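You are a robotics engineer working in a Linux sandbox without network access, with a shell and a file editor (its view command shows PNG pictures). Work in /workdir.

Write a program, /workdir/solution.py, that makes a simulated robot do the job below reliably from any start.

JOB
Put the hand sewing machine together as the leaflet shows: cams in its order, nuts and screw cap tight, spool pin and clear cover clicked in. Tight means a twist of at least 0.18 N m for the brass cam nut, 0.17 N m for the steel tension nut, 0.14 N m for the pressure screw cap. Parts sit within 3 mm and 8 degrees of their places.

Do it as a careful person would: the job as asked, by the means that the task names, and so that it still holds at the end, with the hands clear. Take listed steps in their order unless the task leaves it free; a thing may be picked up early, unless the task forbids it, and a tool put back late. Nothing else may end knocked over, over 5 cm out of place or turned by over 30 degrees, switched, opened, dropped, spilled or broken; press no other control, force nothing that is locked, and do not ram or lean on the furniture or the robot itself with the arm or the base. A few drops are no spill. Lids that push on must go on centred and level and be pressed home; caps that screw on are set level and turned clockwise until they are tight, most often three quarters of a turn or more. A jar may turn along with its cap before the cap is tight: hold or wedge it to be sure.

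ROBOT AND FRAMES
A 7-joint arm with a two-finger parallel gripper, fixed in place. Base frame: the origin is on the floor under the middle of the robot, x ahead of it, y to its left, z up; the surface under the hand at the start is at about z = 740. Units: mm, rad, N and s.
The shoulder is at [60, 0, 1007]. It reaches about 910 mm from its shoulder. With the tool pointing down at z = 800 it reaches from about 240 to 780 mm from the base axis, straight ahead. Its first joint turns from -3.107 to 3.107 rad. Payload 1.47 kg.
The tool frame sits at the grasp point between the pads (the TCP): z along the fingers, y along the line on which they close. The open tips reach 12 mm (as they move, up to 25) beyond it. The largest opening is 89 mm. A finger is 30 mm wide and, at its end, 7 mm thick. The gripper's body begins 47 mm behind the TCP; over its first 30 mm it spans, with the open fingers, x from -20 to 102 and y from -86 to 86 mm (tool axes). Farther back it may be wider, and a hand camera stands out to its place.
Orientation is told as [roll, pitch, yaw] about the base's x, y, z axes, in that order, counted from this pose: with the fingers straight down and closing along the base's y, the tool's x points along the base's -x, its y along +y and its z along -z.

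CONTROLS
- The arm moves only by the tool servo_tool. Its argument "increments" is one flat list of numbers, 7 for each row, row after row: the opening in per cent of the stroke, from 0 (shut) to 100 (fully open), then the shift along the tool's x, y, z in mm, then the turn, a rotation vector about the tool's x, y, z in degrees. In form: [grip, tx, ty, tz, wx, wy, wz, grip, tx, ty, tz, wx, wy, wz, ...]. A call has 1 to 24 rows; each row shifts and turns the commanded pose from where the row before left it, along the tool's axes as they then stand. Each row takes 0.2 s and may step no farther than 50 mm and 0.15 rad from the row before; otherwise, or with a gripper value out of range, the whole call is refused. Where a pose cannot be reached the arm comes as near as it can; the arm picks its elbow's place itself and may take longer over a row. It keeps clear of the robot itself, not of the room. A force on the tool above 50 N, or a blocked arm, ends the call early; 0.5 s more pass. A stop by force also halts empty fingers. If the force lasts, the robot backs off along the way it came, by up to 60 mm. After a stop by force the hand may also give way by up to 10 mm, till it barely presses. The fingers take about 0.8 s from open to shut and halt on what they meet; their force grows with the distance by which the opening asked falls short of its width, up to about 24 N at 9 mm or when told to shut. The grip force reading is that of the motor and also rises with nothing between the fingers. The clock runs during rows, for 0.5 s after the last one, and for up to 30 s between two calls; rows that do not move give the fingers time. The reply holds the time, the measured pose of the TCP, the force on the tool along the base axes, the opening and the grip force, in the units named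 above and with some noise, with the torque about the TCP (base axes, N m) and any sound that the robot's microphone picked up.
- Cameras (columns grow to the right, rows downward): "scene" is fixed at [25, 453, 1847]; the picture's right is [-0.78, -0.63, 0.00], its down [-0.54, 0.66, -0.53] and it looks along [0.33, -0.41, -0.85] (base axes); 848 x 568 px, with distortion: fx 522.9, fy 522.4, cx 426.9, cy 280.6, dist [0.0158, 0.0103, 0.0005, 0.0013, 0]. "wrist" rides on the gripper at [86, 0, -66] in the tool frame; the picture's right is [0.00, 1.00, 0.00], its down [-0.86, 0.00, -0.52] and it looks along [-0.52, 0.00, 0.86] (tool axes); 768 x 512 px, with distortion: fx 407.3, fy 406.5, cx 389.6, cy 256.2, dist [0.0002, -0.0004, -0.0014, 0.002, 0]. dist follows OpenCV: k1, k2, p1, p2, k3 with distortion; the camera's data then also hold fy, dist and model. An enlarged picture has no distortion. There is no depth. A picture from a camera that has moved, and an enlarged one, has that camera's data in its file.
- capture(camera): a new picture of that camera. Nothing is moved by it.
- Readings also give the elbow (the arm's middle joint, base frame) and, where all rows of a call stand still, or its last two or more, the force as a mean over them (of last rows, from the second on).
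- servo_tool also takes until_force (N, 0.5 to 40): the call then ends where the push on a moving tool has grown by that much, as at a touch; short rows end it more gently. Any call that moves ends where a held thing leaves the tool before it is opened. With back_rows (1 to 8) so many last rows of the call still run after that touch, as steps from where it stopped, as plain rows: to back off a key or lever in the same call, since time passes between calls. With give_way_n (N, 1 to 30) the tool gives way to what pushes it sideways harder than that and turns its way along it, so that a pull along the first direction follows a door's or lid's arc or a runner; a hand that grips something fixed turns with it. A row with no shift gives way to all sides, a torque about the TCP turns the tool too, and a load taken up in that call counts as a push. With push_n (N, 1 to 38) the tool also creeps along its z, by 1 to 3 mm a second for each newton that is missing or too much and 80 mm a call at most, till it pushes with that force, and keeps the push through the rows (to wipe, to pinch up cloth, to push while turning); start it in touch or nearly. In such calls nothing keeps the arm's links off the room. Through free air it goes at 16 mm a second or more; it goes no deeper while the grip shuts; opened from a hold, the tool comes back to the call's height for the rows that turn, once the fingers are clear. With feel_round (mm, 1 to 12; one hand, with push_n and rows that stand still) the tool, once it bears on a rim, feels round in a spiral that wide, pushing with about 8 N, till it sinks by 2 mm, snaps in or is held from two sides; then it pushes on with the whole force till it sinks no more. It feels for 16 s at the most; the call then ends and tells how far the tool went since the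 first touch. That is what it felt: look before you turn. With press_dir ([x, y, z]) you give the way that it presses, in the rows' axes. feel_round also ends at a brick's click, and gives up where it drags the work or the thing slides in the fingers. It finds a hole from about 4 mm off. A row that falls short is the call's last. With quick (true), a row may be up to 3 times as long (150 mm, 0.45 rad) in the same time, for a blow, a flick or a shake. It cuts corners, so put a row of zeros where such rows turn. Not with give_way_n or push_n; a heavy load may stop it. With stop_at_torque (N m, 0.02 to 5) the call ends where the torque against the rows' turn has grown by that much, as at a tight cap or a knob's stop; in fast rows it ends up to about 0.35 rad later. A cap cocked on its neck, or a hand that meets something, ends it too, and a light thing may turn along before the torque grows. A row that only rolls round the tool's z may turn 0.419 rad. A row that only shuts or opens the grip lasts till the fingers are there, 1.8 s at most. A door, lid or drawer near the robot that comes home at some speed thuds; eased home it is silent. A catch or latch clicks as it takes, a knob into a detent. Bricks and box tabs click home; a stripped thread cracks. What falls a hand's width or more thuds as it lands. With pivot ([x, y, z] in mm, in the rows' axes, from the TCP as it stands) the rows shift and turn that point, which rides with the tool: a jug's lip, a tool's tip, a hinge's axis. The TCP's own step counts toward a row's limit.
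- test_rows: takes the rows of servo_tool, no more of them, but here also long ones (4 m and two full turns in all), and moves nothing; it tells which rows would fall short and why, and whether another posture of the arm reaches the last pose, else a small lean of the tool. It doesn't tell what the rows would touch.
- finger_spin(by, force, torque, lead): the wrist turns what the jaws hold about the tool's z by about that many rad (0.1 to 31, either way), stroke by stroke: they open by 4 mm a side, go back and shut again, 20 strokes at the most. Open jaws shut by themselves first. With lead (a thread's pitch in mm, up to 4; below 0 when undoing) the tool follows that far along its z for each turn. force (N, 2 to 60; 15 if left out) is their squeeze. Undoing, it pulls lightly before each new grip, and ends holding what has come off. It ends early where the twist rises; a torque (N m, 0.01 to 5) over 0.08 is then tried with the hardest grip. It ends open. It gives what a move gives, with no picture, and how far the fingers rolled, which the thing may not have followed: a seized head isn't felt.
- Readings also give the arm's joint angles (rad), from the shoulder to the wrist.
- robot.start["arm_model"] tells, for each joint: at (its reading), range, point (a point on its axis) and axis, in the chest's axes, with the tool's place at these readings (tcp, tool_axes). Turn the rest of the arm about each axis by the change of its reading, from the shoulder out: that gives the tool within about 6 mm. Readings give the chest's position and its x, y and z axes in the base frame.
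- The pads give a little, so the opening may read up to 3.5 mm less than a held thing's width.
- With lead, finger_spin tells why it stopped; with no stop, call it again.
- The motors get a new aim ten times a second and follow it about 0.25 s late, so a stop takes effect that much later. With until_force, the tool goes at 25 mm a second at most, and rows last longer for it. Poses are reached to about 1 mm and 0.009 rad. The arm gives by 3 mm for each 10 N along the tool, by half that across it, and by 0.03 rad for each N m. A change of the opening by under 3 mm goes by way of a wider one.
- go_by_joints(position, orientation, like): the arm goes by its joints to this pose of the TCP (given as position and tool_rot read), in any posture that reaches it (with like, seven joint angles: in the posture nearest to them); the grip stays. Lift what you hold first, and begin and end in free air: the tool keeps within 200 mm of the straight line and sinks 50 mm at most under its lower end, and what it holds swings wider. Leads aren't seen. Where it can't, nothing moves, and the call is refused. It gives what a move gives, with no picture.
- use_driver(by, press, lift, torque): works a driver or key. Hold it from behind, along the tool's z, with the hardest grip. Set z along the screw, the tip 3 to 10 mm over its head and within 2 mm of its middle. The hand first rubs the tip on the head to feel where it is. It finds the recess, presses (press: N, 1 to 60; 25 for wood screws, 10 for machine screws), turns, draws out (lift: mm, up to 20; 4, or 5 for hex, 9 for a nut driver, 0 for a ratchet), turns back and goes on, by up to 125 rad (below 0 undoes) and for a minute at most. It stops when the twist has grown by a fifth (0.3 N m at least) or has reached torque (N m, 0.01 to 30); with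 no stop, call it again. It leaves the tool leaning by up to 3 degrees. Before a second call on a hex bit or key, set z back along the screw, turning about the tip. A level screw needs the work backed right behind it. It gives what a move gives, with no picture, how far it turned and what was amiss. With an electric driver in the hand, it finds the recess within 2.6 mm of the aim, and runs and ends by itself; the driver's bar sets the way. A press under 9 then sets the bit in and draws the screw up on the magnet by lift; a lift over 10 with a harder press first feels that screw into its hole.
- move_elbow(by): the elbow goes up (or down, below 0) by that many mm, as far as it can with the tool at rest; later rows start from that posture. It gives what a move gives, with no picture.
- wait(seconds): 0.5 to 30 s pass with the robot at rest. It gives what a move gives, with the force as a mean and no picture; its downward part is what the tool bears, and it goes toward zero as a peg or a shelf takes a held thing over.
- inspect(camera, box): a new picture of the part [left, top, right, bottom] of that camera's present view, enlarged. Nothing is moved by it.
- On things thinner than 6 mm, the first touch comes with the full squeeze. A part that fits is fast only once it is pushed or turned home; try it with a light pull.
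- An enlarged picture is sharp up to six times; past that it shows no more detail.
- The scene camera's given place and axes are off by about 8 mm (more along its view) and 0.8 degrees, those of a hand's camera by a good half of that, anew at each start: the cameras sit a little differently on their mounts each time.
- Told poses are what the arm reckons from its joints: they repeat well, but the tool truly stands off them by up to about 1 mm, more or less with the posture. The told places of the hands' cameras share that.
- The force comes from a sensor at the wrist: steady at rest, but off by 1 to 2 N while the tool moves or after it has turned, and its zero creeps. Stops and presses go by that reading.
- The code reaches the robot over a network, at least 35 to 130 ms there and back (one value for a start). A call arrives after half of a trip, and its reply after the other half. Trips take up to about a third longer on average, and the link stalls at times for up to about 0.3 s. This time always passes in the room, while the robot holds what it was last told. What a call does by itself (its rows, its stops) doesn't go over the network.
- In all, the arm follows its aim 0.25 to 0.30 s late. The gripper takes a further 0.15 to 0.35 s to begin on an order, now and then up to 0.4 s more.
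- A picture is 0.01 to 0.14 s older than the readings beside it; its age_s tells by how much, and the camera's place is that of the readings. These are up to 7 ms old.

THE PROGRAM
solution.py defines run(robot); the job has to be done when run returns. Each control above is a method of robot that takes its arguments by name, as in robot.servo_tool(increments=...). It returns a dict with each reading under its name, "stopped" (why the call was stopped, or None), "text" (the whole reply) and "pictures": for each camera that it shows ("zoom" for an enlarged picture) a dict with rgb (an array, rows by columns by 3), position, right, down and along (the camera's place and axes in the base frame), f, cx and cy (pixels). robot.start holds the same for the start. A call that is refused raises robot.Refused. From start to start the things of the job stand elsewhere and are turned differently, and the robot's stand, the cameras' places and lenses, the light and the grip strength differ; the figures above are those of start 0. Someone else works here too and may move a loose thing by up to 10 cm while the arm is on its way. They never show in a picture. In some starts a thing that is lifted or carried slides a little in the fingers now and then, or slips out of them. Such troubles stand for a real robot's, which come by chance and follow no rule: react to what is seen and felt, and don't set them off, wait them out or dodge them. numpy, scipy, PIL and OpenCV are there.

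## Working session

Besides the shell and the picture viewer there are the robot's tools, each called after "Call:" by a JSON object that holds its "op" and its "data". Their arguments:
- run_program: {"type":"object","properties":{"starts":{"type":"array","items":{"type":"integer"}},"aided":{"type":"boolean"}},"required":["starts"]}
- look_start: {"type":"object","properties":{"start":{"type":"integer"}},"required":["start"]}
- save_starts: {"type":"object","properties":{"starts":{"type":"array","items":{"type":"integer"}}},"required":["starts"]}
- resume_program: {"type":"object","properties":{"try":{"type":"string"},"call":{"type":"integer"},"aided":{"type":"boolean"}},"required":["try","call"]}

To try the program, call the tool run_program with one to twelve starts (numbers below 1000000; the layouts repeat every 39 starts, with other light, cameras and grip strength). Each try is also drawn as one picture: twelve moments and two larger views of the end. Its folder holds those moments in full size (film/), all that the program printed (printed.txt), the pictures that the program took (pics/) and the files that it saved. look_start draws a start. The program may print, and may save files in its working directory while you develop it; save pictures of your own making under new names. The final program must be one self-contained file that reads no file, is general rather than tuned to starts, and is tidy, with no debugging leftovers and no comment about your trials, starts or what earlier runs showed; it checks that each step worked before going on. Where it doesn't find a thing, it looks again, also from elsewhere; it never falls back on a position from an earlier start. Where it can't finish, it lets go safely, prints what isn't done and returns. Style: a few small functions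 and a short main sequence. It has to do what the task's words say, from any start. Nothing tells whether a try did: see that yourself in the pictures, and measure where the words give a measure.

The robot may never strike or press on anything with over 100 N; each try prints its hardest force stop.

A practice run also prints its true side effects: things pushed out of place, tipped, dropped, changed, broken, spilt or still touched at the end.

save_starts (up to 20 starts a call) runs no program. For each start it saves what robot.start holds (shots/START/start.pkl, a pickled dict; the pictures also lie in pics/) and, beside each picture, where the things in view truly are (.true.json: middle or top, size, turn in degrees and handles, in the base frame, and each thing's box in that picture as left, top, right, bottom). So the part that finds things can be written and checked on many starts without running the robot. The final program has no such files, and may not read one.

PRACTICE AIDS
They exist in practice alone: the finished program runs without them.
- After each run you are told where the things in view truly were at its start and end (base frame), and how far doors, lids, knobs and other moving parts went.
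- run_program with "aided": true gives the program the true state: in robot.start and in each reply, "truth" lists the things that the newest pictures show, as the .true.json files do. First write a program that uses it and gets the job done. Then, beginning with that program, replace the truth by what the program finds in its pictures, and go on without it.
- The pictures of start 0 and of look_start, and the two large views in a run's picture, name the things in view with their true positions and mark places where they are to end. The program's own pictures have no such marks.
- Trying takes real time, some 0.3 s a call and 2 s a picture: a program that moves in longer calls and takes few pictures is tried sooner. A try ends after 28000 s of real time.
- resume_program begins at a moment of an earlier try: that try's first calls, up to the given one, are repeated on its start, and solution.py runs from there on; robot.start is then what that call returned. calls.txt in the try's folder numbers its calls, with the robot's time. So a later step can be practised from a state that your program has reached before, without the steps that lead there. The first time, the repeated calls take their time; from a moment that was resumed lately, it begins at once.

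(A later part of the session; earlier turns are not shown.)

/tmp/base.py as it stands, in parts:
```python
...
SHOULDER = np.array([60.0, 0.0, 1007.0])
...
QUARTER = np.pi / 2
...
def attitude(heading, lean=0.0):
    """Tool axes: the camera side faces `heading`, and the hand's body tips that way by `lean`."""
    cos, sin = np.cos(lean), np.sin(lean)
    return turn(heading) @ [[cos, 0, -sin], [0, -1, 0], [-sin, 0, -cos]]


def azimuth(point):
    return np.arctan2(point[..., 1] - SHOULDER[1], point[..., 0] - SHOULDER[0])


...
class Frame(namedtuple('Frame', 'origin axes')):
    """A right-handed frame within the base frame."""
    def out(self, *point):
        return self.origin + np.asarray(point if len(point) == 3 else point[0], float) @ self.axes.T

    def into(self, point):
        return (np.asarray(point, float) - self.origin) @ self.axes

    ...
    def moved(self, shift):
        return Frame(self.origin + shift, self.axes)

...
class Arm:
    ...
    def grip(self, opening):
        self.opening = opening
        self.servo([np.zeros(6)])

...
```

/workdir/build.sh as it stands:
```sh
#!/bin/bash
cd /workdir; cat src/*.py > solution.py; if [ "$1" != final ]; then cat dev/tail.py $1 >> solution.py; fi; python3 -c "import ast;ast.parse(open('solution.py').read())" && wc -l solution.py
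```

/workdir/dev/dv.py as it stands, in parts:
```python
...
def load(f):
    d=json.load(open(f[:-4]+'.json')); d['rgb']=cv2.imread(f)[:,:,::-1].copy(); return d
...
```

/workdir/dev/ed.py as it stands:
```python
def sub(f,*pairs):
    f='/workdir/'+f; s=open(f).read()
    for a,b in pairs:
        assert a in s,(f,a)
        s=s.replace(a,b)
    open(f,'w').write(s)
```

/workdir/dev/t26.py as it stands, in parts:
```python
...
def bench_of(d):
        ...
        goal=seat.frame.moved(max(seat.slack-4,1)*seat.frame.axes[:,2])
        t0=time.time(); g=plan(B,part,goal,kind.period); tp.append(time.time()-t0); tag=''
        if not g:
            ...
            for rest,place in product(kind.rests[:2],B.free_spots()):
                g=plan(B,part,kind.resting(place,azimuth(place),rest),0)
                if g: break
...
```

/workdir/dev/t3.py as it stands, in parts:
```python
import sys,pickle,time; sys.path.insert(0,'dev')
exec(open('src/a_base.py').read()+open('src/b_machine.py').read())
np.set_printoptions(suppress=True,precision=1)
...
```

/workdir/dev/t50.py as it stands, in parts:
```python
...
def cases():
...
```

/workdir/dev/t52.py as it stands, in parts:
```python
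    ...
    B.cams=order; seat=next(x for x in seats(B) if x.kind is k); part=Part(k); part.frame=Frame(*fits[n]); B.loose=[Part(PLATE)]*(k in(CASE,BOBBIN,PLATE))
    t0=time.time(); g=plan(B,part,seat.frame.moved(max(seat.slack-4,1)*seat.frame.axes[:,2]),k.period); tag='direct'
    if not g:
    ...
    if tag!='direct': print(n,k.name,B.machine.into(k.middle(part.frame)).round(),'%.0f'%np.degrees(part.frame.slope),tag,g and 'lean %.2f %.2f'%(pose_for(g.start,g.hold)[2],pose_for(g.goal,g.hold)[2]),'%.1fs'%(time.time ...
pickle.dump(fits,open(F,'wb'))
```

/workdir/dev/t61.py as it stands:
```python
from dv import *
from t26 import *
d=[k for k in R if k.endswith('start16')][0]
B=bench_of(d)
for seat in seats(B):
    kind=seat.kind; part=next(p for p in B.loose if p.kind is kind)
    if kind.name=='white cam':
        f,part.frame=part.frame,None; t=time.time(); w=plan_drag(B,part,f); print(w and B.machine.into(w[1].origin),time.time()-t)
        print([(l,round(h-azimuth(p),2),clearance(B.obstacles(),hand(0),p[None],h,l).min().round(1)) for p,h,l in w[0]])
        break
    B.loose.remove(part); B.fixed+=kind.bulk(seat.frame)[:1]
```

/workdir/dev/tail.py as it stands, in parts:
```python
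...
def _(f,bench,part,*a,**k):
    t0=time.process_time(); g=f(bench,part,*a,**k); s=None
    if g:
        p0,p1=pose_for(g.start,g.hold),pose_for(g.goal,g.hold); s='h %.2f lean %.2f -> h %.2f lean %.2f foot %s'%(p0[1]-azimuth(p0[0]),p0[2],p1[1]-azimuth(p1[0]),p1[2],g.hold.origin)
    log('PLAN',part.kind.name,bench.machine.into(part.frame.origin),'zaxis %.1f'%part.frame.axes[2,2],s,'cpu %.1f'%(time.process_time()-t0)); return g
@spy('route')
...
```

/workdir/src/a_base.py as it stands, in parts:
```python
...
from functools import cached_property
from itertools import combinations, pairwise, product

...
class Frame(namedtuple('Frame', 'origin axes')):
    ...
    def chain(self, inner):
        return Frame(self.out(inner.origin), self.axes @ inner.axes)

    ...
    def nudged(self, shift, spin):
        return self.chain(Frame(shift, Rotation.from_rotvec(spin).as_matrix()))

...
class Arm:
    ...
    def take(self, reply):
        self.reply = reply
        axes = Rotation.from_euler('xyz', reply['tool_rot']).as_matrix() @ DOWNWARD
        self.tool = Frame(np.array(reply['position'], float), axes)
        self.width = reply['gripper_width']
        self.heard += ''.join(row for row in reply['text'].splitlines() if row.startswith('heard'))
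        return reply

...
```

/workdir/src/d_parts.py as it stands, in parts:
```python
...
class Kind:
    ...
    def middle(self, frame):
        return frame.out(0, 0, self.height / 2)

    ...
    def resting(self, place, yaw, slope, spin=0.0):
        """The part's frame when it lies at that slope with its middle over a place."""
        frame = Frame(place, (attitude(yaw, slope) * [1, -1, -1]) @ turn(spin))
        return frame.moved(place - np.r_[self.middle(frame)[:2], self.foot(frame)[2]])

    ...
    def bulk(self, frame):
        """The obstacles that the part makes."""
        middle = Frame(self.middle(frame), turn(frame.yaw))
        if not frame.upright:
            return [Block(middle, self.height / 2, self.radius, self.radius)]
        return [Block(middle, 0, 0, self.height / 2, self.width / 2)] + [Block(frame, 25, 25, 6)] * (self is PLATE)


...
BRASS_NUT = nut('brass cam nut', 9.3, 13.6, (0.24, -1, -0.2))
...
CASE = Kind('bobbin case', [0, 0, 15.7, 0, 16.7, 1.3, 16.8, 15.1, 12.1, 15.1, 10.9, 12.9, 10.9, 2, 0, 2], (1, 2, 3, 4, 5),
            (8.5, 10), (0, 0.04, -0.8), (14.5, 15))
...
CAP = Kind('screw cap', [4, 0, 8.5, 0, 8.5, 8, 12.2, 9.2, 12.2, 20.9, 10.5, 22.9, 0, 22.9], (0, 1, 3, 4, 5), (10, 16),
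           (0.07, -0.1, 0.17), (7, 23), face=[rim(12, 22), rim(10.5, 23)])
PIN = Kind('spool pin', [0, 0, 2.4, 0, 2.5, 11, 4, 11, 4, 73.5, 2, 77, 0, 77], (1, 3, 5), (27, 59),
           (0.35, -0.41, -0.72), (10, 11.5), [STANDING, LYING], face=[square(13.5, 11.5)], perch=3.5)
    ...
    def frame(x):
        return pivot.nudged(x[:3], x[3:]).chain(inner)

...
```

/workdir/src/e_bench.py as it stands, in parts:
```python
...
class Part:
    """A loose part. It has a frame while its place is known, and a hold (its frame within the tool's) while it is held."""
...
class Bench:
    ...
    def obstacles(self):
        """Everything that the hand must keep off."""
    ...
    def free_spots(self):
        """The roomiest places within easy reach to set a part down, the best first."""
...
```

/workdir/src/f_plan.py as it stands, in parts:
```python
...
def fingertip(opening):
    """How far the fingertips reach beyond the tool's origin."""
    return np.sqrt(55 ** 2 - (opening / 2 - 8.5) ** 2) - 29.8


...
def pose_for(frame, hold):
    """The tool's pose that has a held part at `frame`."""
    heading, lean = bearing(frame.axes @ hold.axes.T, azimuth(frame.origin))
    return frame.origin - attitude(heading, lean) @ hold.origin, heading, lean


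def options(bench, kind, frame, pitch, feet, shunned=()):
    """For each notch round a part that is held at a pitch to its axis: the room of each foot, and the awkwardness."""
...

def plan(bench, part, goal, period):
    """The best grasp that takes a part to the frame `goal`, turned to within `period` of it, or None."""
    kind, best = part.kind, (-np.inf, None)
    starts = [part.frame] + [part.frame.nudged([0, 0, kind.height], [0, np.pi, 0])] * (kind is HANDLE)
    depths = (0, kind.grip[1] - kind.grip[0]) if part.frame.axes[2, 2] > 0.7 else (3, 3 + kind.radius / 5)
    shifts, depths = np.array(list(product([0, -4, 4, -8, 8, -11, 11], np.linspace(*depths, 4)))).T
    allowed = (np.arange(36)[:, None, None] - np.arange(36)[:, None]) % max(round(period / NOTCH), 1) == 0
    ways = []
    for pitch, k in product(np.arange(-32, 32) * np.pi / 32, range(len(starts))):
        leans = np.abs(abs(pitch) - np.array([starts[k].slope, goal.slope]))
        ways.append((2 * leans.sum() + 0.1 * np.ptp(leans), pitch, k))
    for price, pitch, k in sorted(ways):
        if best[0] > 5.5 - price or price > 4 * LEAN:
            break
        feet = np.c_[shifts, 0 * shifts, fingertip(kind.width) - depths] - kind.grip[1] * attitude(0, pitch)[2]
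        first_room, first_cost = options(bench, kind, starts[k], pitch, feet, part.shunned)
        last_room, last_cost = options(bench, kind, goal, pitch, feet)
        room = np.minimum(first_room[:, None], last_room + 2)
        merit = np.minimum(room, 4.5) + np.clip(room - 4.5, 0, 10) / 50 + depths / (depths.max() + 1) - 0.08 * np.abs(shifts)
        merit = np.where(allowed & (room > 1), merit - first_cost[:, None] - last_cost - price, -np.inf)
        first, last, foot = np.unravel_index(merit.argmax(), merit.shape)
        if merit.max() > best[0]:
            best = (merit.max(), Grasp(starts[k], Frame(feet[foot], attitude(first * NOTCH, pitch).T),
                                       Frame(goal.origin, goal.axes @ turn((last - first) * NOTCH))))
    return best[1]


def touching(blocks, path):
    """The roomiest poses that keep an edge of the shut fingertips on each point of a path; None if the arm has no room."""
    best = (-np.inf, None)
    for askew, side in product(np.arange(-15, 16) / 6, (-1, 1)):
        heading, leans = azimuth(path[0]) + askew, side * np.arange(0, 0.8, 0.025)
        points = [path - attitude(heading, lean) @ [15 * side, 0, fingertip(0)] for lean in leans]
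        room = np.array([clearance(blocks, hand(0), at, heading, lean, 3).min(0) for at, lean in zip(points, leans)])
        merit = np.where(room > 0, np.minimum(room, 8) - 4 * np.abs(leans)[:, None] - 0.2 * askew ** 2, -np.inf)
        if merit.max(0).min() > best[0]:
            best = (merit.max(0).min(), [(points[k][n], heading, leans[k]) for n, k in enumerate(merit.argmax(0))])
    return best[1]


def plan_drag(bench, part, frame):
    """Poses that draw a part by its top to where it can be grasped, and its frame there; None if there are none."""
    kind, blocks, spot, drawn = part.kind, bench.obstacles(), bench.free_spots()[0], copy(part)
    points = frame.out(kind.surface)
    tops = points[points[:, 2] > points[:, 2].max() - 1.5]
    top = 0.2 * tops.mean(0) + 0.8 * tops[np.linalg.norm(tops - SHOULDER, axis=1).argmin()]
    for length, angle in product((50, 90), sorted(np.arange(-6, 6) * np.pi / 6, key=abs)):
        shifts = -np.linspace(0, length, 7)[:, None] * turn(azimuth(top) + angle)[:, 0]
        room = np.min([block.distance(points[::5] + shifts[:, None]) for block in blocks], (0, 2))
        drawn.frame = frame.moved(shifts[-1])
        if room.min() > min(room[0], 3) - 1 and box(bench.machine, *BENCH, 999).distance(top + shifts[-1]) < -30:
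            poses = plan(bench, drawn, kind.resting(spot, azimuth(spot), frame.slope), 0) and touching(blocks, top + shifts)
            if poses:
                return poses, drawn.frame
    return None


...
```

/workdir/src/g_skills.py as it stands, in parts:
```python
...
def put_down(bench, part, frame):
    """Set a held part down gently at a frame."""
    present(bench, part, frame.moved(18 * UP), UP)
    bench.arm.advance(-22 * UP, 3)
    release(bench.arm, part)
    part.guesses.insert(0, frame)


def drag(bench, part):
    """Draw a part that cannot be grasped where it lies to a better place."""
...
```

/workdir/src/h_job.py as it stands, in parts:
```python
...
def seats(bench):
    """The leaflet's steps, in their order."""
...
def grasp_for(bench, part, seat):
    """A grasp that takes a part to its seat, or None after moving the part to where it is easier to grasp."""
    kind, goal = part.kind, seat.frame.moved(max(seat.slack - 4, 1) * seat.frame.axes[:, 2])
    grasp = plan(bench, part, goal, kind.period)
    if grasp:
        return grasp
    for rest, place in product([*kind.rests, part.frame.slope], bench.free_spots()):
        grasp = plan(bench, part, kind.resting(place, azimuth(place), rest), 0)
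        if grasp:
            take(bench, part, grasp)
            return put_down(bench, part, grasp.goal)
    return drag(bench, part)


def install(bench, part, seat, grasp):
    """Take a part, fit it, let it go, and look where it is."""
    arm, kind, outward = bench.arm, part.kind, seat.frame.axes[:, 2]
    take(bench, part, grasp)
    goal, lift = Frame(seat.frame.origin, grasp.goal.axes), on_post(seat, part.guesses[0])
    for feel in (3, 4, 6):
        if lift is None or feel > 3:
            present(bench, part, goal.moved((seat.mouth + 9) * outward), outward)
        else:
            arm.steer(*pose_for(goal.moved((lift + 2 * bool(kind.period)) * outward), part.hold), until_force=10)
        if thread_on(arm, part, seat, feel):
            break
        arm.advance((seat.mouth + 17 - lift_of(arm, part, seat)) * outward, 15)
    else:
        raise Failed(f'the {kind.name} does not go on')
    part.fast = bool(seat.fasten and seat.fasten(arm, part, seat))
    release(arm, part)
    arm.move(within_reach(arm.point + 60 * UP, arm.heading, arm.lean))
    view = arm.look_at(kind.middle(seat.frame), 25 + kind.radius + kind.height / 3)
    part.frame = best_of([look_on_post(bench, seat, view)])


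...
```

```bash
cd /workdir; cat > dev/t63.py <<'E'
from t51 import *
fits=pickle.load(open('dev/fits52_1.pkl','rb'))
for n,(name,B,s,k,t,hits) in enumerate(cases()):
    if n!=51: continue
    B.cams=order; part=Part(k); part.frame=frame=Frame(*fits[n]); B.loose=[]
    print(frame.axes[:,2]@B.machine.axes,B.machine.origin,np.degrees(B.machine.yaw),B.machine.into(SHOULDER), k.middle(frame))
    spot=B.free_spots()[0]; print(B.machine.into(B.free_spots()))
    for d in ([0,0,0],[0,50,0],[-50,0,0],[-90,0,0],[0,90,0],[-150,-200,0]):
        part.frame=frame.moved(B.machine.axes@d)
        print(d,[bool(plan(B,part,k.resting(sp,azimuth(sp),frame.slope),0)) for sp in B.free_spots()])
        pitch=np.pi/2
        shifts, depths = np.array(list(product([0, -4, 4, -8, 8, -11, 11], np.linspace(3,3+k.radius/5, 4)))).T
        feet = np.c_[shifts, 0 * shifts, fingertip(k.width) - depths] - k.grip[1] * attitude(0, pitch)[2]
        r,c=options(B,k,part.frame,pitch,feet); print('   ',r.max(1)[r.max(1)>-90].round(1))
E
OMP_NUM_THREADS=1 python3 dev/t63.py
```

```text
[ 0.41 -0.91 -0.  ] [486.94 -65.99 740.24] -89.89559204790625 [ -66.76 -426.82  266.76] [621.29  40.46 752.43]
[[-298.  -39.    9.]
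 [ 362. -109.    9.]
 [ -68.  171.    0.]
 [ 222. -159.    0.]]
[0, 0, 0] [False, False, False, False]
    [7.1]
[0, 50, 0] [False, False, False, False]
    [11.5]
[-50, 0, 0] [False, False, False, False]
    [9.3]
[-90, 0, 0] [False, False, False, False]
    [-2.7]
[0, 90, 0] [False, False, False, False]
    [11.5]
[-150, -200, 0] [False, False, False, False]
    [0.5]
```

```bash
cd /workdir; cat > dev/t64.py <<'E'
from dv import *
from t26 import *
ds=sorted(R)[int(sys.argv[1])::4][:4]
for d in ds:
    B=bench_of(d); out=[]
    for seat in seats(B):
        kind=seat.kind; part=next(p for p in B.loose if p.kind is kind)
        if kind in (CASE,BRASS_NUT,CAP,PIN):
            goal=seat.frame.moved(max(seat.slack-4,1)*seat.frame.axes[:,2]); spots=B.free_spots()[:2]; r=[]
            for a in (0,QUARTER,-QUARTER,np.pi):
                x=''
                for sp in spots:
                    part.frame=kind.resting(sp,azimuth(sp)+a,LYING); x+='1' if plan(B,part,goal,kind.period) else '0'
                r.append(x)
            out.append(kind.name[:5]+':'+','.join(r))
        B.loose.remove(part); B.fixed+=kind.bulk(seat.frame)[:1]
    print(d[9:],B.machine.origin[:2].round(),B.machine.into(spots)[:,:2].round().tolist(),*out,flush=True)
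E
export OMP_NUM_THREADS=1; (timeout 550 python3 dev/t64.py 0 > /tmp/a0.txt 2>&1 &  timeout 550 python3 dev/t64.py 1 > /tmp/a1.txt 2>&1; wait); cat /tmp/a0.txt /tmp/a1.txt
```

```text
start0 [485. -66.] [[-298.0, -39.0], [-68.0, 171.0]] bobbi:00,10,01,01 brass:10,11,00,10 screw:10,11,00,10 spool:10,11,00,10
start2 [390. 367.] [[-298.0, -109.0], [212.0, -159.0]] bobbi:00,01,10,11 brass:10,11,10,11 screw:10,11,10,11 spool:10,10,11,11
start6 [319. 438.] [[522.0, -149.0], [-298.0, -109.0]] bobbi:00,10,01,10 brass:00,11,00,11 screw:00,11,00,11 spool:00,11,00,11
start13 [485.  84.] [[-298.0, -109.0], [542.0, -149.0]] bobbi:00,11,01,10 brass:10,11,10,11 screw:10,11,00,11 spool:10,11,00,11
start1 [426. 402.] [[-298.0, -109.0], [222.0, -159.0]] bobbi:00,10,01,11 brass:00,11,00,11 screw:00,10,11,11 spool:00,10,11,11
start3 [426. 403.] [[-288.0, -129.0], [222.0, -159.0]] bobbi:00,01,10,11 brass:10,10,11,11 screw:10,10,11,11 spool:10,10,11,11
start7 [434. -67.] [[-298.0, 11.0], [-68.0, 171.0]] bobbi:00,10,11,01 brass:10,11,01,10 screw:10,11,00,10 spool:10,11,00,10
start16 [390. 437.] [[-298.0, -109.0], [532.0, -149.0]] bobbi:00,10,01,11 brass:00,11,10,11 screw:00,11,10,11 spool:00,11,00,11
```

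```bash
cd /workdir; python3 - <<'E'
import sys; sys.path.insert(0,'dev')
from ed import sub
sub('src/a_base.py',("import combinations, pairwise","import chain, combinations, pairwise"))
sub('src/f_plan.py',
('''def plan(bench, part, goal, period):
    """The best grasp that takes a part to the frame `goal`, turned to within `period` of it, or None."""''',
'''def plan(bench, part, start, goal, period=0.0):
    """The best grasp that takes a part from the frame `start` to `goal`, turned to within `period` of it, or None."""'''),
("starts = [part.frame] + [part.frame.nudged(","starts = [start] + [start.nudged("),
("if part.frame.axes[2, 2] > 0.7 else","if start.axes[2, 2] > 0.7 else"),
('''    kind, blocks, spot, drawn = part.kind, bench.obstacles(), bench.free_spots()[0], copy(part)
    points = frame.out(kind.surface)
''','''    blocks, points = bench.obstacles(), frame.out(part.kind.surface)
'''),
("drawn.frame = frame.moved(shifts[-1])","drawn = frame.moved(shifts[-1])"),
("plan(bench, drawn, kind.resting(spot, azimuth(spot), frame.slope), 0) and","plan(bench, part, drawn, drawn) and"),
("return poses, drawn.frame","return poses, drawn"),
('''def touching(''','''def plan_stopover(bench, part, goal):
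    """A grasp that takes a part to a roomy place, if possible so that it can go on to `goal` from there; or None."""
    kind = part.kind
    if not plan(bench, part, part.frame, part.frame):
        return None
    frames = [kind.resting(place, azimuth(place) + askew, rest)
              for rest, place in product([*kind.rests, part.frame.slope], bench.free_spots())
              for askew in ([QUARTER, -QUARTER, np.pi] if np.sin(rest) > 0.2 else [0])]
    handy = (frame for frame in frames if plan(bench, part, frame, goal, kind.period))
    return next(filter(None, (plan(bench, part, part.frame, frame) for frame in chain(handy, frames))), None)


def touching('''))
s=open('src/h_job.py').read()
a=s.index('    grasp = plan(bench, part, goal, kind.period)'); b=s.index('def install')
s=s[:a]+'''    grasp = plan(bench, part, part.frame, goal, kind.period)
    stopover = not grasp and plan_stopover(bench, part, goal)
    if stopover:
        take(bench, part, stopover)
        put_down(bench, part, stopover.goal)
    elif not grasp:
        drag(bench, part)
    return grasp


'''+s[b:]
open('src/h_job.py','w').write(s)
sub('dev/tail.py',("bench.machine.into(part.frame.origin),'zaxis %.1f'%part.frame.axes[2,2]","bench.machine.into(a[0].origin),'zaxis %.1f'%a[0].axes[2,2]"),
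("    if g:\n        p0,p1=","    if sys._getframe(2).f_code.co_name!='grasp_for' and not g: return g\n    if g:\n        p0,p1="))
s=open('dev/t52.py').read()
a=s.index('    t0=time.time(); g=plan'); b=s.index('pickle.dump(fits')
s=s[:a]+'''    goal=seat.frame.moved(max(seat.slack-4,1)*seat.frame.axes[:,2]); t0=time.time(); tag=''; first=(B.machine.into(k.middle(part.frame)).round(),'%.0f'%np.degrees(part.frame.slope))
    for _ in range(4):
        g=plan(B,part,part.frame,goal,k.period)
        if g: tag+='direct'; break
        g=plan_stopover(B,part,goal)
        if g: part.frame=g.goal; tag+='via %.0f (%.1f %.1f) '%(np.degrees(g.goal.slope),pose_for(g.start,g.hold)[2],pose_for(g.goal,g.hold)[2]); continue
        w=plan_drag(B,part,part.frame)
        if not w: tag+='NONE'; break
        part.frame=w[1]; tag+='drag '
    if tag!='direct': print(n,k.name,*first,tag,'%.1fs'%(time.time()-t0),flush=True)
'''+s[b:]
open('dev/t52.py','w').write(s)
sub('dev/t26.py',("g=plan(B,part,goal,kind.period)","g=plan(B,part,part.frame,goal,kind.period)"),("g=plan(B,part,kind.resting(place,azimuth(place),rest),0)","g=plan(B,part,part.frame,kind.resting(place,azimuth(place),rest),0)"))
E
export OMP_NUM_THREADS=1; python3 dev/t61.py | cut -c1-100; (timeout 550 python3 dev/t52.py 0 > /tmp/a0.txt 2>&1 &  timeout 550 python3 dev/t52.py 1 > /tmp/a1.txt 2>&1; wait); cat /tmp/a0.txt /tmp/a1.txt | cut -c1-200
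```

```text
[-11.28 226.33   0.  ] 6.759932518005371
[(np.float64(-0.45), np.float64(-0.0), np.float64(1.3)), (np.float64(-0.42500000000000004), np.float
8 bobbin case [-188. -161.    8.] 180 via 90 (-0.9 0.7) direct 7.6s
10 tension disc [ 275. -163.    9.] 33 drag direct 4.7s
14 spool pin [-22. 220.   4.] 90 via 90 (-0.0 -0.0) direct 9.4s
26 spool pin [-78. -49.  65.] 90 drag via 90 (-0.6 -0.6) direct 13.6s
36 red cam [-201.  -57.   11.] 19 via 19 (-1.0 -1.0) direct 9.7s
48 spring cup [ 35. 307.   8.] 180 via 90 (-0.9 0.7) direct 7.9s
1 thread spool [-218.  -45.   24.] 90 via 90 (0.0 -0.0) direct 9.6s
13 clear cover [261.  48.  27.] 90 via 90 (0.0 -0.0) direct 9.3s
39 spool pin [-263.  248.    4.] 90 via 90 (-0.4 -0.4) direct 9.1s
47 brass cam nut [-251.   48.   16.] 180 via 90 (-1.0 0.6) direct 6.6s
51 screw cap [-106.  135.   12.] 90 via 90 (0.1 0.1) direct 8.7s
```

```bash
cd /workdir; export OMP_NUM_THREADS=1; timeout 550 python3 dev/mock.py 2>&1 | tail -6 | cut -c1-120 | head -3; ./build.sh
```

```text
(Frame(origin=array([365.55, -96.7 , 753.85]), axes=array([[-0.25, -0.31,  0.92],
       [-0.08,  0.95,  0.3 ],
       [-0.97,  0.  , -0.26]])), np.float64(0.8302326840508549))
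1573 solution.py
```

Call:
{"op": "run_program", "data": {"starts": [16,1,3,8,22,23,25,26], "aided": true}}

```text
start 16: the program ran to its end; ended at 1092 s after 654 calls; force stops 0; side effects: none; picture: runs/035_start16/film.png
truly, at the start (base frame, mm): bobbin case middle [142.0, 564.0, 756.0], turned -150.0 degrees; orange bobbin middle [312.0, 248.0, 746.0], turned -21.0 degrees; bobbin cover plate middle [175.0, 631.0, 758.0], turned -112.0 degrees; blue stitch cam middle [-5.0, 670.0, 744.0], turned 40.0 degrees; yellow stitch cam middle [43.0, 732.0, 744.0], turned 62.0 degrees; red stitch cam middle [-47.0, 571.0, 744.0], turned -26.0 degrees; white stitch cam middle [573.0, 645.0, 744.0], turned -106.0 degrees; green stitch cam middle [84.0, 532.0, 753.0], turned 61.0 degrees; tension disc middle [513.0, 91.0, 758.0], turned -45.0 degrees; tension disc middle [558.0, 136.0, 758.0], turned -45.0 degrees; spring cup middle [148.0, 392.0, 748.0], turned 146.0 degrees; red spool felt middle [603.0, 182.0, 758.0], turned -45.0 degrees; teal thread spool middle [712.0, 183.0, 777.0], turned -155.0 degrees; wooden crank handle middle [572.0, 32.0, 761.0], turned 136.0 degrees; brass cam nut middle [838.0, 144.0, 747.0], turned 150.0 degrees; clear cam cover middle [663.0, 122.0, 779.0], turned -45.0 degrees
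truly, at the end (base frame, mm): bobbin cover plate middle [293.0, 529.0, 803.0], turned -45.0 degrees; blue stitch cam middle [476.0, 352.0, 969.0], turned -45.0 degrees; yellow stitch cam middle [475.0, 352.0, 977.0], turned 45.0 degrees; red stitch cam middle [475.0, 353.0, 985.0], turned -45.0 degrees; white stitch cam middle [475.0, 353.0, 993.0], turned -135.0 degrees; green stitch cam middle [476.0, 352.0, 1001.0], turned 44.0 degrees; tension disc middle [384.0, 443.0, 972.0], turned -17.0 degrees; spring cup middle [384.0, 444.0, 983.0], turned 126.0 degrees; red spool felt middle [428.0, 400.0, 967.0], turned 36.0 degrees; teal thread spool middle [428.0, 400.0, 998.0], turned -126.0 degrees; wooden crank handle middle [506.0, 240.0, 879.0], turned -135.0 degrees; brass cam nut middle [475.0, 352.0, 1011.0], turned 161.0 degrees; clear cam cover middle [475.0, 352.0, 996.0], turned -15.0 degrees; steel tension nut middle [384.0, 443.0, 997.0], turned -34.0 degrees; pressure screw cap middle [342.0, 486.0, 977.0], turned 61.0 degrees; hand sewing machine middle [414.0, 414.0, 878.0], turned -45.0 degrees
the machine is put together

start 1: the program ran to its end; ended at 1186 s after 770 calls; force stops 0; side effects: none; picture: runs/035_start1/film.png
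truly, at the start (base frame, mm): bobbin case middle [172.0, 377.0, 747.0], turned 180.0 degrees; orange bobbin middle [492.0, 627.0, 746.0], turned -22.0 degrees; bobbin cover plate middle [262.0, 613.0, 758.0], turned -45.0 degrees; blue stitch cam middle [43.0, 645.0, 744.0], turned 147.0 degrees; yellow stitch cam middle [144.0, 604.0, 753.0], turned 94.0 degrees; red stitch cam middle [106.0, 536.0, 753.0], turned 118.0 degrees; white stitch cam middle [111.0, 709.0, 744.0], turned 35.0 degrees; green stitch cam middle [219.0, 566.0, 753.0], turned 125.0 degrees; tension disc middle [548.0, 56.0, 758.0], turned -45.0 degrees; tension disc middle [593.0, 101.0, 758.0], turned -45.0 degrees; spring cup middle [329.0, 268.0, 748.0], turned 143.0 degrees; red spool felt middle [639.0, 146.0, 758.0], turned -45.0 degrees; teal thread spool middle [759.0, 199.0, 777.0], turned 37.0 degrees; wooden crank handle middle [607.0, -4.0, 761.0], turned 135.0 degrees; brass cam nut middle [433.0, 128.0, 747.0], turned -177.0 degrees; clear cam cover middle [698.0, 87.0, 779.0], turned -45.0 degrees
truly, at the end (base frame, mm): bobbin cover plate middle [329.0, 493.0, 803.0], turned -45.0 degrees; blue stitch cam middle [511.0, 317.0, 969.0], turned 44.0 degrees; yellow stitch cam middle [511.0, 317.0, 977.0], turned 45.0 degrees; red stitch cam middle [510.0, 317.0, 985.0], turned 47.0 degrees; white stitch cam middle [510.0, 317.0, 993.0], turned -45.0 degrees; green stitch cam middle [511.0, 316.0, 1001.0], turned 45.0 degrees; tension disc middle [419.0, 408.0, 967.0], turned -3.0 degrees; tension disc middle [420.0, 408.0, 972.0], turned -27.0 degrees; spring cup middle [419.0, 408.0, 983.0], turned 143.0 degrees; red spool felt middle [464.0, 364.0, 967.0], turned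 -66.0 degrees; teal thread spool middle [463.0, 365.0, 998.0], turned 67.0 degrees; wooden crank handle middle [541.0, 204.0, 879.0], turned -135.0 degrees; brass cam nut middle [511.0, 317.0, 1011.0], turned 179.0 degrees; clear cam cover middle [511.0, 317.0, 996.0], turned -15.0 degrees; steel tension nut middle [419.0, 408.0, 997.0], turned 131.0 degrees; pressure screw cap middle [377.0, 450.0, 977.0], turned 98.0 degrees
trying again: the bobbin case is not in the fingers
trying again: the screw cap is not in the fingers
the machine is put together

start 3: the program ran to its end; ended at 1066 s after 638 calls; force stops 0; side effects: none; picture: runs/035_start3/film.png
truly, at the start (base frame, mm): bobbin case middle [168.0, 582.0, 756.0], turned -39.0 degrees; orange bobbin middle [280.0, 267.0, 746.0], turned -157.0 degrees; bobbin cover plate middle [256.0, 601.0, 758.0], turned -43.0 degrees; blue stitch cam middle [90.0, 531.0, 753.0], turned -157.0 degrees; yellow stitch cam middle [238.0, 705.0, 753.0], turned -43.0 degrees; red stitch cam middle [30.0, 630.0, 744.0], turned -81.0 degrees; white stitch cam middle [195.0, 658.0, 753.0], turned -43.0 degrees; green stitch cam middle [93.0, 705.0, 744.0], turned -132.0 degrees; tension disc middle [548.0, 56.0, 758.0], turned -45.0 degrees; tension disc middle [593.0, 101.0, 758.0], turned -45.0 degrees; spring cup middle [189.0, 537.0, 757.0], turned 131.0 degrees; red spool felt middle [639.0, 146.0, 758.0], turned -45.0 degrees; teal thread spool middle [675.0, 216.0, 777.0], turned -8.0 degrees; wooden crank handle middle [607.0, -4.0, 761.0], turned 135.0 degrees; brass cam nut middle [654.0, 395.0, 747.0], turned 62.0 degrees; clear cam cover middle [698.0, 87.0, 779.0], turned -45.0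 degrees
truly, at the end (base frame, mm): bobbin cover plate middle [329.0, 493.0, 803.0], turned -45.0 degrees; blue stitch cam middle [510.0, 317.0, 969.0], turned 135.0 degrees; yellow stitch cam middle [510.0, 317.0, 977.0], turned -45.0 degrees; red stitch cam middle [510.0, 317.0, 985.0], turned -135.0 degrees; white stitch cam middle [511.0, 317.0, 993.0], turned -45.0 degrees; green stitch cam middle [511.0, 317.0, 1001.0], turned 135.0 degrees; tension disc middle [419.0, 408.0, 967.0], turned -3.0 degrees; tension disc middle [419.0, 408.0, 972.0], turned -21.0 degrees; spring cup middle [419.0, 408.0, 983.0], turned 101.0 degrees; red spool felt middle [463.0, 364.0, 967.0], turned -63.0 degrees; teal thread spool middle [464.0, 364.0, 998.0], turned 21.0 degrees; wooden crank handle middle [541.0, 204.0, 879.0], turned -135.0 degrees; brass cam nut middle [511.0, 317.0, 1011.0], turned 28.0 degrees; clear cam cover middle [511.0, 317.0, 996.0], turned -15.0 degrees; steel tension nut middle [419.0, 408.0, 997.0], turned -13.0 degrees; pressure screw cap middle [377.0, 451.0, 977.0], turned -69.0 degrees
trying again: the screw cap is not in the fingers
the machine is put together

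start 8: the program ran to its end; ended at 1029 s after 635 calls; force stops 0; side effects: none; picture: runs/035_start8/film.png
truly, at the start (base frame, mm): bobbin case middle [61.0, 451.0, 756.0], turned -124.0 degrees; orange bobbin middle [191.0, 790.0, 746.0], turned -122.0 degrees; bobbin cover plate middle [227.0, 578.0, 758.0], turned -45.0 degrees; blue stitch cam middle [54.0, 659.0, 744.0], turned -148.0 degrees; yellow stitch cam middle [142.0, 592.0, 753.0], turned 79.0 degrees; red stitch cam middle [171.0, 499.0, 753.0], turned 170.0 degrees; white stitch cam middle [83.0, 546.0, 753.0], turned 41.0 degrees; green stitch cam middle [-39.0, 549.0, 744.0], turned -42.0 degrees; tension disc middle [513.0, 21.0, 758.0], turned -45.0 degrees; tension disc middle [558.0, 66.0, 758.0], turned -45.0 degrees; spring cup middle [509.0, 605.0, 748.0], turned 118.0 degrees; red spool felt middle [603.0, 111.0, 758.0], turned -45.0 degrees; teal thread spool middle [735.0, 110.0, 777.0], turned -129.0 degrees; wooden crank handle middle [572.0, -39.0, 761.0], turned 135.0 degrees; brass cam nut middle [799.0, 95.0, 747.0], turned 136.0 degrees; clear cam cover middle [663.0, 52.0, 779.0], turned -45.0 degrees
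truly, at the end (base frame, mm): bobbin cover plate middle [294.0, 458.0, 803.0], turned -45.0 degrees; blue stitch cam middle [475.0, 282.0, 969.0], turned 135.0 degrees; yellow stitch cam middle [475.0, 282.0, 977.0], turned 45.0 degrees; red stitch cam middle [475.0, 281.0, 985.0], turned 45.0 degrees; white stitch cam middle [475.0, 281.0, 993.0], turned -45.0 degrees; green stitch cam middle [475.0, 281.0, 1001.0], turned -135.0 degrees; tension disc middle [384.0, 373.0, 972.0], turned -5.0 degrees; spring cup middle [384.0, 373.0, 983.0], turned 109.0 degrees; red spool felt middle [428.0, 329.0, 967.0], turned -82.0 degrees; teal thread spool middle [429.0, 329.0, 998.0], turned -89.0 degrees; wooden crank handle middle [506.0, 169.0, 879.0], turned -135.0 degrees; brass cam nut middle [475.0, 281.0, 1011.0], turned 163.0 degrees; clear cam cover middle [475.0, 281.0, 996.0], turned -15.0 degrees; steel tension nut middle [384.0, 373.0, 997.0], turned -127.0 degrees; pressure screw cap middle [342.0, 415.0, 977.0], turned -81.0 degrees; hand sewing machine middle [414.0, 343.0, 878.0], turned -45.0 degrees
the machine is put together

start 22: the program ran to its end; ended at 1009 s after 608 calls; force stops 0; side effects: none; picture: runs/035_start22/film.png
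truly, at the start (base frame, mm): bobbin case middle [623.0, 218.0, 747.0], turned -85.0 degrees; orange bobbin middle [466.0, 329.0, 755.0], turned -33.0 degrees; bobbin cover plate middle [519.0, 348.0, 758.0], turned -90.0 degrees; blue stitch cam middle [418.0, 425.0, 753.0], turned 71.0 degrees; yellow stitch cam middle [429.0, 525.0, 744.0], turned -140.0 degrees; red stitch cam middle [400.0, 345.0, 753.0], turned 16.0 degrees; white stitch cam middle [317.0, 344.0, 753.0], turned -58.0 degrees; green stitch cam middle [279.0, 499.0, 744.0], turned 134.0 degrees; tension disc middle [312.0, -241.0, 758.0], turned -89.0 degrees; tension disc middle [376.0, -240.0, 758.0], turned -89.0 degrees; spring cup middle [758.0, 150.0, 748.0], turned 53.0 degrees; red spool felt middle [440.0, -239.0, 758.0], turned -89.0 degrees; teal thread spool middle [585.0, -249.0, 777.0], turned -13.0 degrees; wooden crank handle middle [313.0, -324.0, 761.0], turned 66.0 degrees; brass cam nut middle [537.0, -213.0, 755.0], turned -160.0 degrees; clear cam cover middle [565.0, -426.0, 770.0], turned 17.0 degrees
truly, at the end (base frame, mm): bobbin cover plate middle [481.0, 216.0, 803.0], turned -90.0 degrees; blue stitch cam middle [485.0, -37.0, 969.0], turned 0.0 degrees; yellow stitch cam middle [485.0, -37.0, 977.0], turned -180.0 degrees; red stitch cam middle [485.0, -37.0, 985.0], turned 0.0 degrees; white stitch cam middle [485.0, -37.0, 993.0], turned -90.0 degrees; green stitch cam middle [485.0, -37.0, 1001.0], turned 0.0 degrees; tension disc middle [485.0, 92.0, 967.0], turned -38.0 degrees; tension disc middle [485.0, 92.0, 972.0], turned -39.0 degrees; spring cup middle [485.0, 92.0, 983.0], turned 3.0 degrees; red spool felt middle [485.0, 30.0, 967.0], turned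 -9.0 degrees; teal thread spool middle [486.0, 30.0, 998.0], turned 17.0 degrees; wooden crank handle middle [427.0, -138.0, 879.0], turned 180.0 degrees; brass cam nut middle [485.0, -37.0, 1011.0], turned -116.0 degrees; clear cam cover middle [485.0, -37.0, 996.0], turned 57.0 degrees; steel tension nut middle [485.0, 92.0, 997.0], turned -8.0 degrees; pressure screw cap middle [485.0, 152.0, 977.0], turned -100.0 degrees
the machine is put together

start 23: the program ran to its end; ended at 745 s after 387 calls; force stops 0; side effects: none; picture: runs/035_start23/film.png
truly, at the start (base frame, mm): bobbin case middle [309.0, 254.0, 756.0], turned -55.0 degrees; orange bobbin middle [251.0, 4.0, 746.0], turned 138.0 degrees; bobbin cover plate middle [697.0, 56.0, 749.0], turned -39.0 degrees; blue stitch cam middle [396.0, 331.0, 753.0], turned -78.0 degrees; yellow stitch cam middle [312.0, 432.0, 744.0], turned 157.0 degrees; red stitch cam middle [226.0, 185.0, 744.0], turned 26.0 degrees; white stitch cam middle [433.0, 413.0, 744.0], turned -7.0 degrees; green stitch cam middle [334.0, 318.0, 753.0], turned -78.0 degrees; tension disc middle [277.0, -348.0, 758.0], turned -90.0 degrees; tension disc middle [341.0, -348.0, 758.0], turned -90.0 degrees; spring cup middle [251.0, 399.0, 748.0], turned -105.0 degrees; red spool felt middle [405.0, -348.0, 758.0], turned -90.0 degrees; teal thread spool middle [531.0, -387.0, 777.0], turned -93.0 degrees; wooden crank handle middle [277.0, -432.0, 761.0], turned 86.0 degrees; brass cam nut middle [526.0, -318.0, 756.0], turned -76.0 degrees; clear cam cover middle [499.0, -510.0, 770.0], turned 152.0 degrees
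truly, at the end (base frame, mm): bobbin case middle [431.0, 117.0, 786.0], turned -15.0 degrees; orange bobbin middle [607.0, 2.0, 750.0], turned 0.0 degrees; bobbin cover plate middle [697.0, 56.0, 749.0], turned -39.0 degrees; blue stitch cam middle [396.0, 331.0, 753.0], turned -78.0 degrees; yellow stitch cam middle [312.0, 432.0, 744.0], turned 157.0 degrees; red stitch cam middle [226.0, 185.0, 744.0], turned 26.0 degrees; white stitch cam middle [433.0, 413.0, 744.0], turned -7.0 degrees; green stitch cam middle [334.0, 318.0, 753.0], turned -78.0 degrees; tension disc middle [277.0, -348.0, 758.0], turned -90.0 degrees; tension disc middle [341.0, -348.0, 758.0], turned -90.0 degrees; spring cup middle [251.0, 399.0, 748.0], turned -105.0 degrees; red spool felt middle [405.0, -348.0, 758.0], turned -90.0 degrees; teal thread spool middle [531.0, -387.0, 777.0], turned -93.0 degrees; wooden crank handle middle [277.0, -432.0, 761.0], turned 86.0 degrees; brass cam nut middle [526.0, -318.0, 756.0], turned -76.0 degrees; clear cam cover middle [499.0, -510.0, 770.0], turned 152.0 degrees
trying again: the bobbin is not in the fingers
not fitted: bobbin, cover plate, blue cam, yellow cam, red cam, white cam, green cam, brass cam nut, clear cover, tension disc, tension disc, spring cup, screw cap, steel tension nut, spool pin, spool felt, thread spool, crank handle

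start 25: the program ran to its end; ended at 995 s after 634 calls; force stops 0; side effects: none; picture: runs/035_start25/film.png
truly, at the start (base frame, mm): bobbin case middle [324.0, 347.0, 756.0], turned 143.0 degrees; orange bobbin middle [282.0, 319.0, 746.0], turned -121.0 degrees; bobbin cover plate middle [526.0, 362.0, 758.0], turned -78.0 degrees; blue stitch cam middle [421.0, 531.0, 744.0], turned 25.0 degrees; yellow stitch cam middle [759.0, 256.0, 744.0], turned -1.0 degrees; red stitch cam middle [301.0, 511.0, 744.0], turned 50.0 degrees; white stitch cam middle [395.0, 313.0, 753.0], turned -74.0 degrees; green stitch cam middle [326.0, 412.0, 753.0], turned 5.0 degrees; tension disc middle [327.0, -248.0, 758.0], turned -90.0 degrees; tension disc middle [391.0, -248.0, 758.0], turned -90.0 degrees; spring cup middle [327.0, 74.0, 748.0], turned 144.0 degrees; red spool felt middle [455.0, -248.0, 758.0], turned -90.0 degrees; teal thread spool middle [335.0, -141.0, 768.0], turned -77.0 degrees; wooden crank handle middle [327.0, -332.0, 761.0], turned 91.0 degrees; brass cam nut middle [624.0, -77.0, 747.0], turned -180.0 degrees; clear cam cover middle [455.0, -332.0, 779.0], turned -90.0 degrees
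truly, at the end (base frame, mm): bobbin cover plate middle [481.0, 216.0, 803.0], turned -90.0 degrees; blue stitch cam middle [485.0, -37.0, 969.0], turned -90.0 degrees; yellow stitch cam middle [485.0, -37.0, 977.0], turned -90.0 degrees; red stitch cam middle [485.0, -37.0, 985.0], turned 0.0 degrees; white stitch cam middle [485.0, -37.0, 993.0], turned -180.0 degrees; green stitch cam middle [485.0, -37.0, 1001.0], turned -90.0 degrees; tension disc middle [485.0, 92.0, 972.0], turned -39.0 degrees; tension disc middle [485.0, 92.0, 967.0], turned -26.0 degrees; spring cup middle [485.0, 92.0, 983.0], turned 134.0 degrees; red spool felt middle [485.0, 30.0, 967.0], turned -26.0 degrees; teal thread spool middle [486.0, 30.0, 998.0], turned -37.0 degrees; wooden crank handle middle [427.0, -138.0, 879.0], turned -180.0 degrees; brass cam nut middle [485.0, -37.0, 1011.0], turned 170.0 degrees; clear cam cover middle [485.0, -37.0, 996.0], turned -50.0 degrees; steel tension nut middle [485.0, 92.0, 997.0], turned 137.0 degrees; pressure screw cap middle [485.0, 152.0, 977.0], turned -45.0 degrees
the machine is put together

start 26: the program ran to its end; ended at 1039 s after 659 calls; force stops 0; side effects: none; picture: runs/035_start26/film.png
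truly, at the start (base frame, mm): bobbin case middle [362.0, 440.0, 756.0], turned -167.0 degrees; orange bobbin middle [464.0, 402.0, 755.0], turned -123.0 degrees; bobbin cover plate middle [334.0, 246.0, 749.0], turned -90.0 degrees; blue stitch cam middle [516.0, 562.0, 744.0], turned -51.0 degrees; yellow stitch cam middle [633.0, 482.0, 753.0], turned -90.0 degrees; red stitch cam middle [346.0, 578.0, 744.0], turned 57.0 degrees; white stitch cam middle [569.0, 482.0, 753.0], turned -90.0 degrees; green stitch cam middle [504.0, 462.0, 753.0], turned 86.0 degrees; tension disc middle [377.0, -198.0, 758.0], turned -90.0 degrees; tension disc middle [441.0, -198.0, 758.0], turned -90.0 degrees; spring cup middle [310.0, 329.0, 748.0], turned 10.0 degrees; red spool felt middle [505.0, -198.0, 758.0], turned -90.0 degrees; teal thread spool middle [343.0, -345.0, 768.0], turned -91.0 degrees; wooden crank handle middle [377.0, -282.0, 761.0], turned 91.0 degrees; brass cam nut middle [621.0, -364.0, 747.0], turned 1.0 degrees; clear cam cover middle [505.0, -282.0, 779.0], turned -90.0 degrees
truly, at the end (base frame, mm): bobbin cover plate middle [532.0, 266.0, 803.0], turned -90.0 degrees; blue stitch cam middle [535.0, 13.0, 969.0], turned 180.0 degrees; yellow stitch cam middle [535.0, 13.0, 977.0], turned -90.0 degrees; red stitch cam middle [535.0, 13.0, 985.0], turned 0.0 degrees; white stitch cam middle [535.0, 13.0, 993.0], turned -90.0 degrees; green stitch cam middle [535.0, 13.0, 1001.0], turned 0.0 degrees; tension disc middle [535.0, 142.0, 967.0], turned -43.0 degrees; tension disc middle [535.0, 142.0, 972.0], turned -41.0 degrees; spring cup middle [535.0, 142.0, 983.0], turned -20.0 degrees; red spool felt middle [536.0, 80.0, 967.0], turned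 -18.0 degrees; teal thread spool middle [535.0, 80.0, 998.0], turned -30.0 degrees; wooden crank handle middle [477.0, -88.0, 879.0], turned 178.0 degrees; brass cam nut middle [535.0, 13.0, 1011.0], turned 16.0 degrees; clear cam cover middle [535.0, 13.0, 996.0], turned -60.0 degrees; steel tension nut middle [535.0, 142.0, 997.0], turned 3.0 degrees; pressure screw cap middle [535.0, 202.0, 977.0], turned -34.0 degrees
the machine is put together
```

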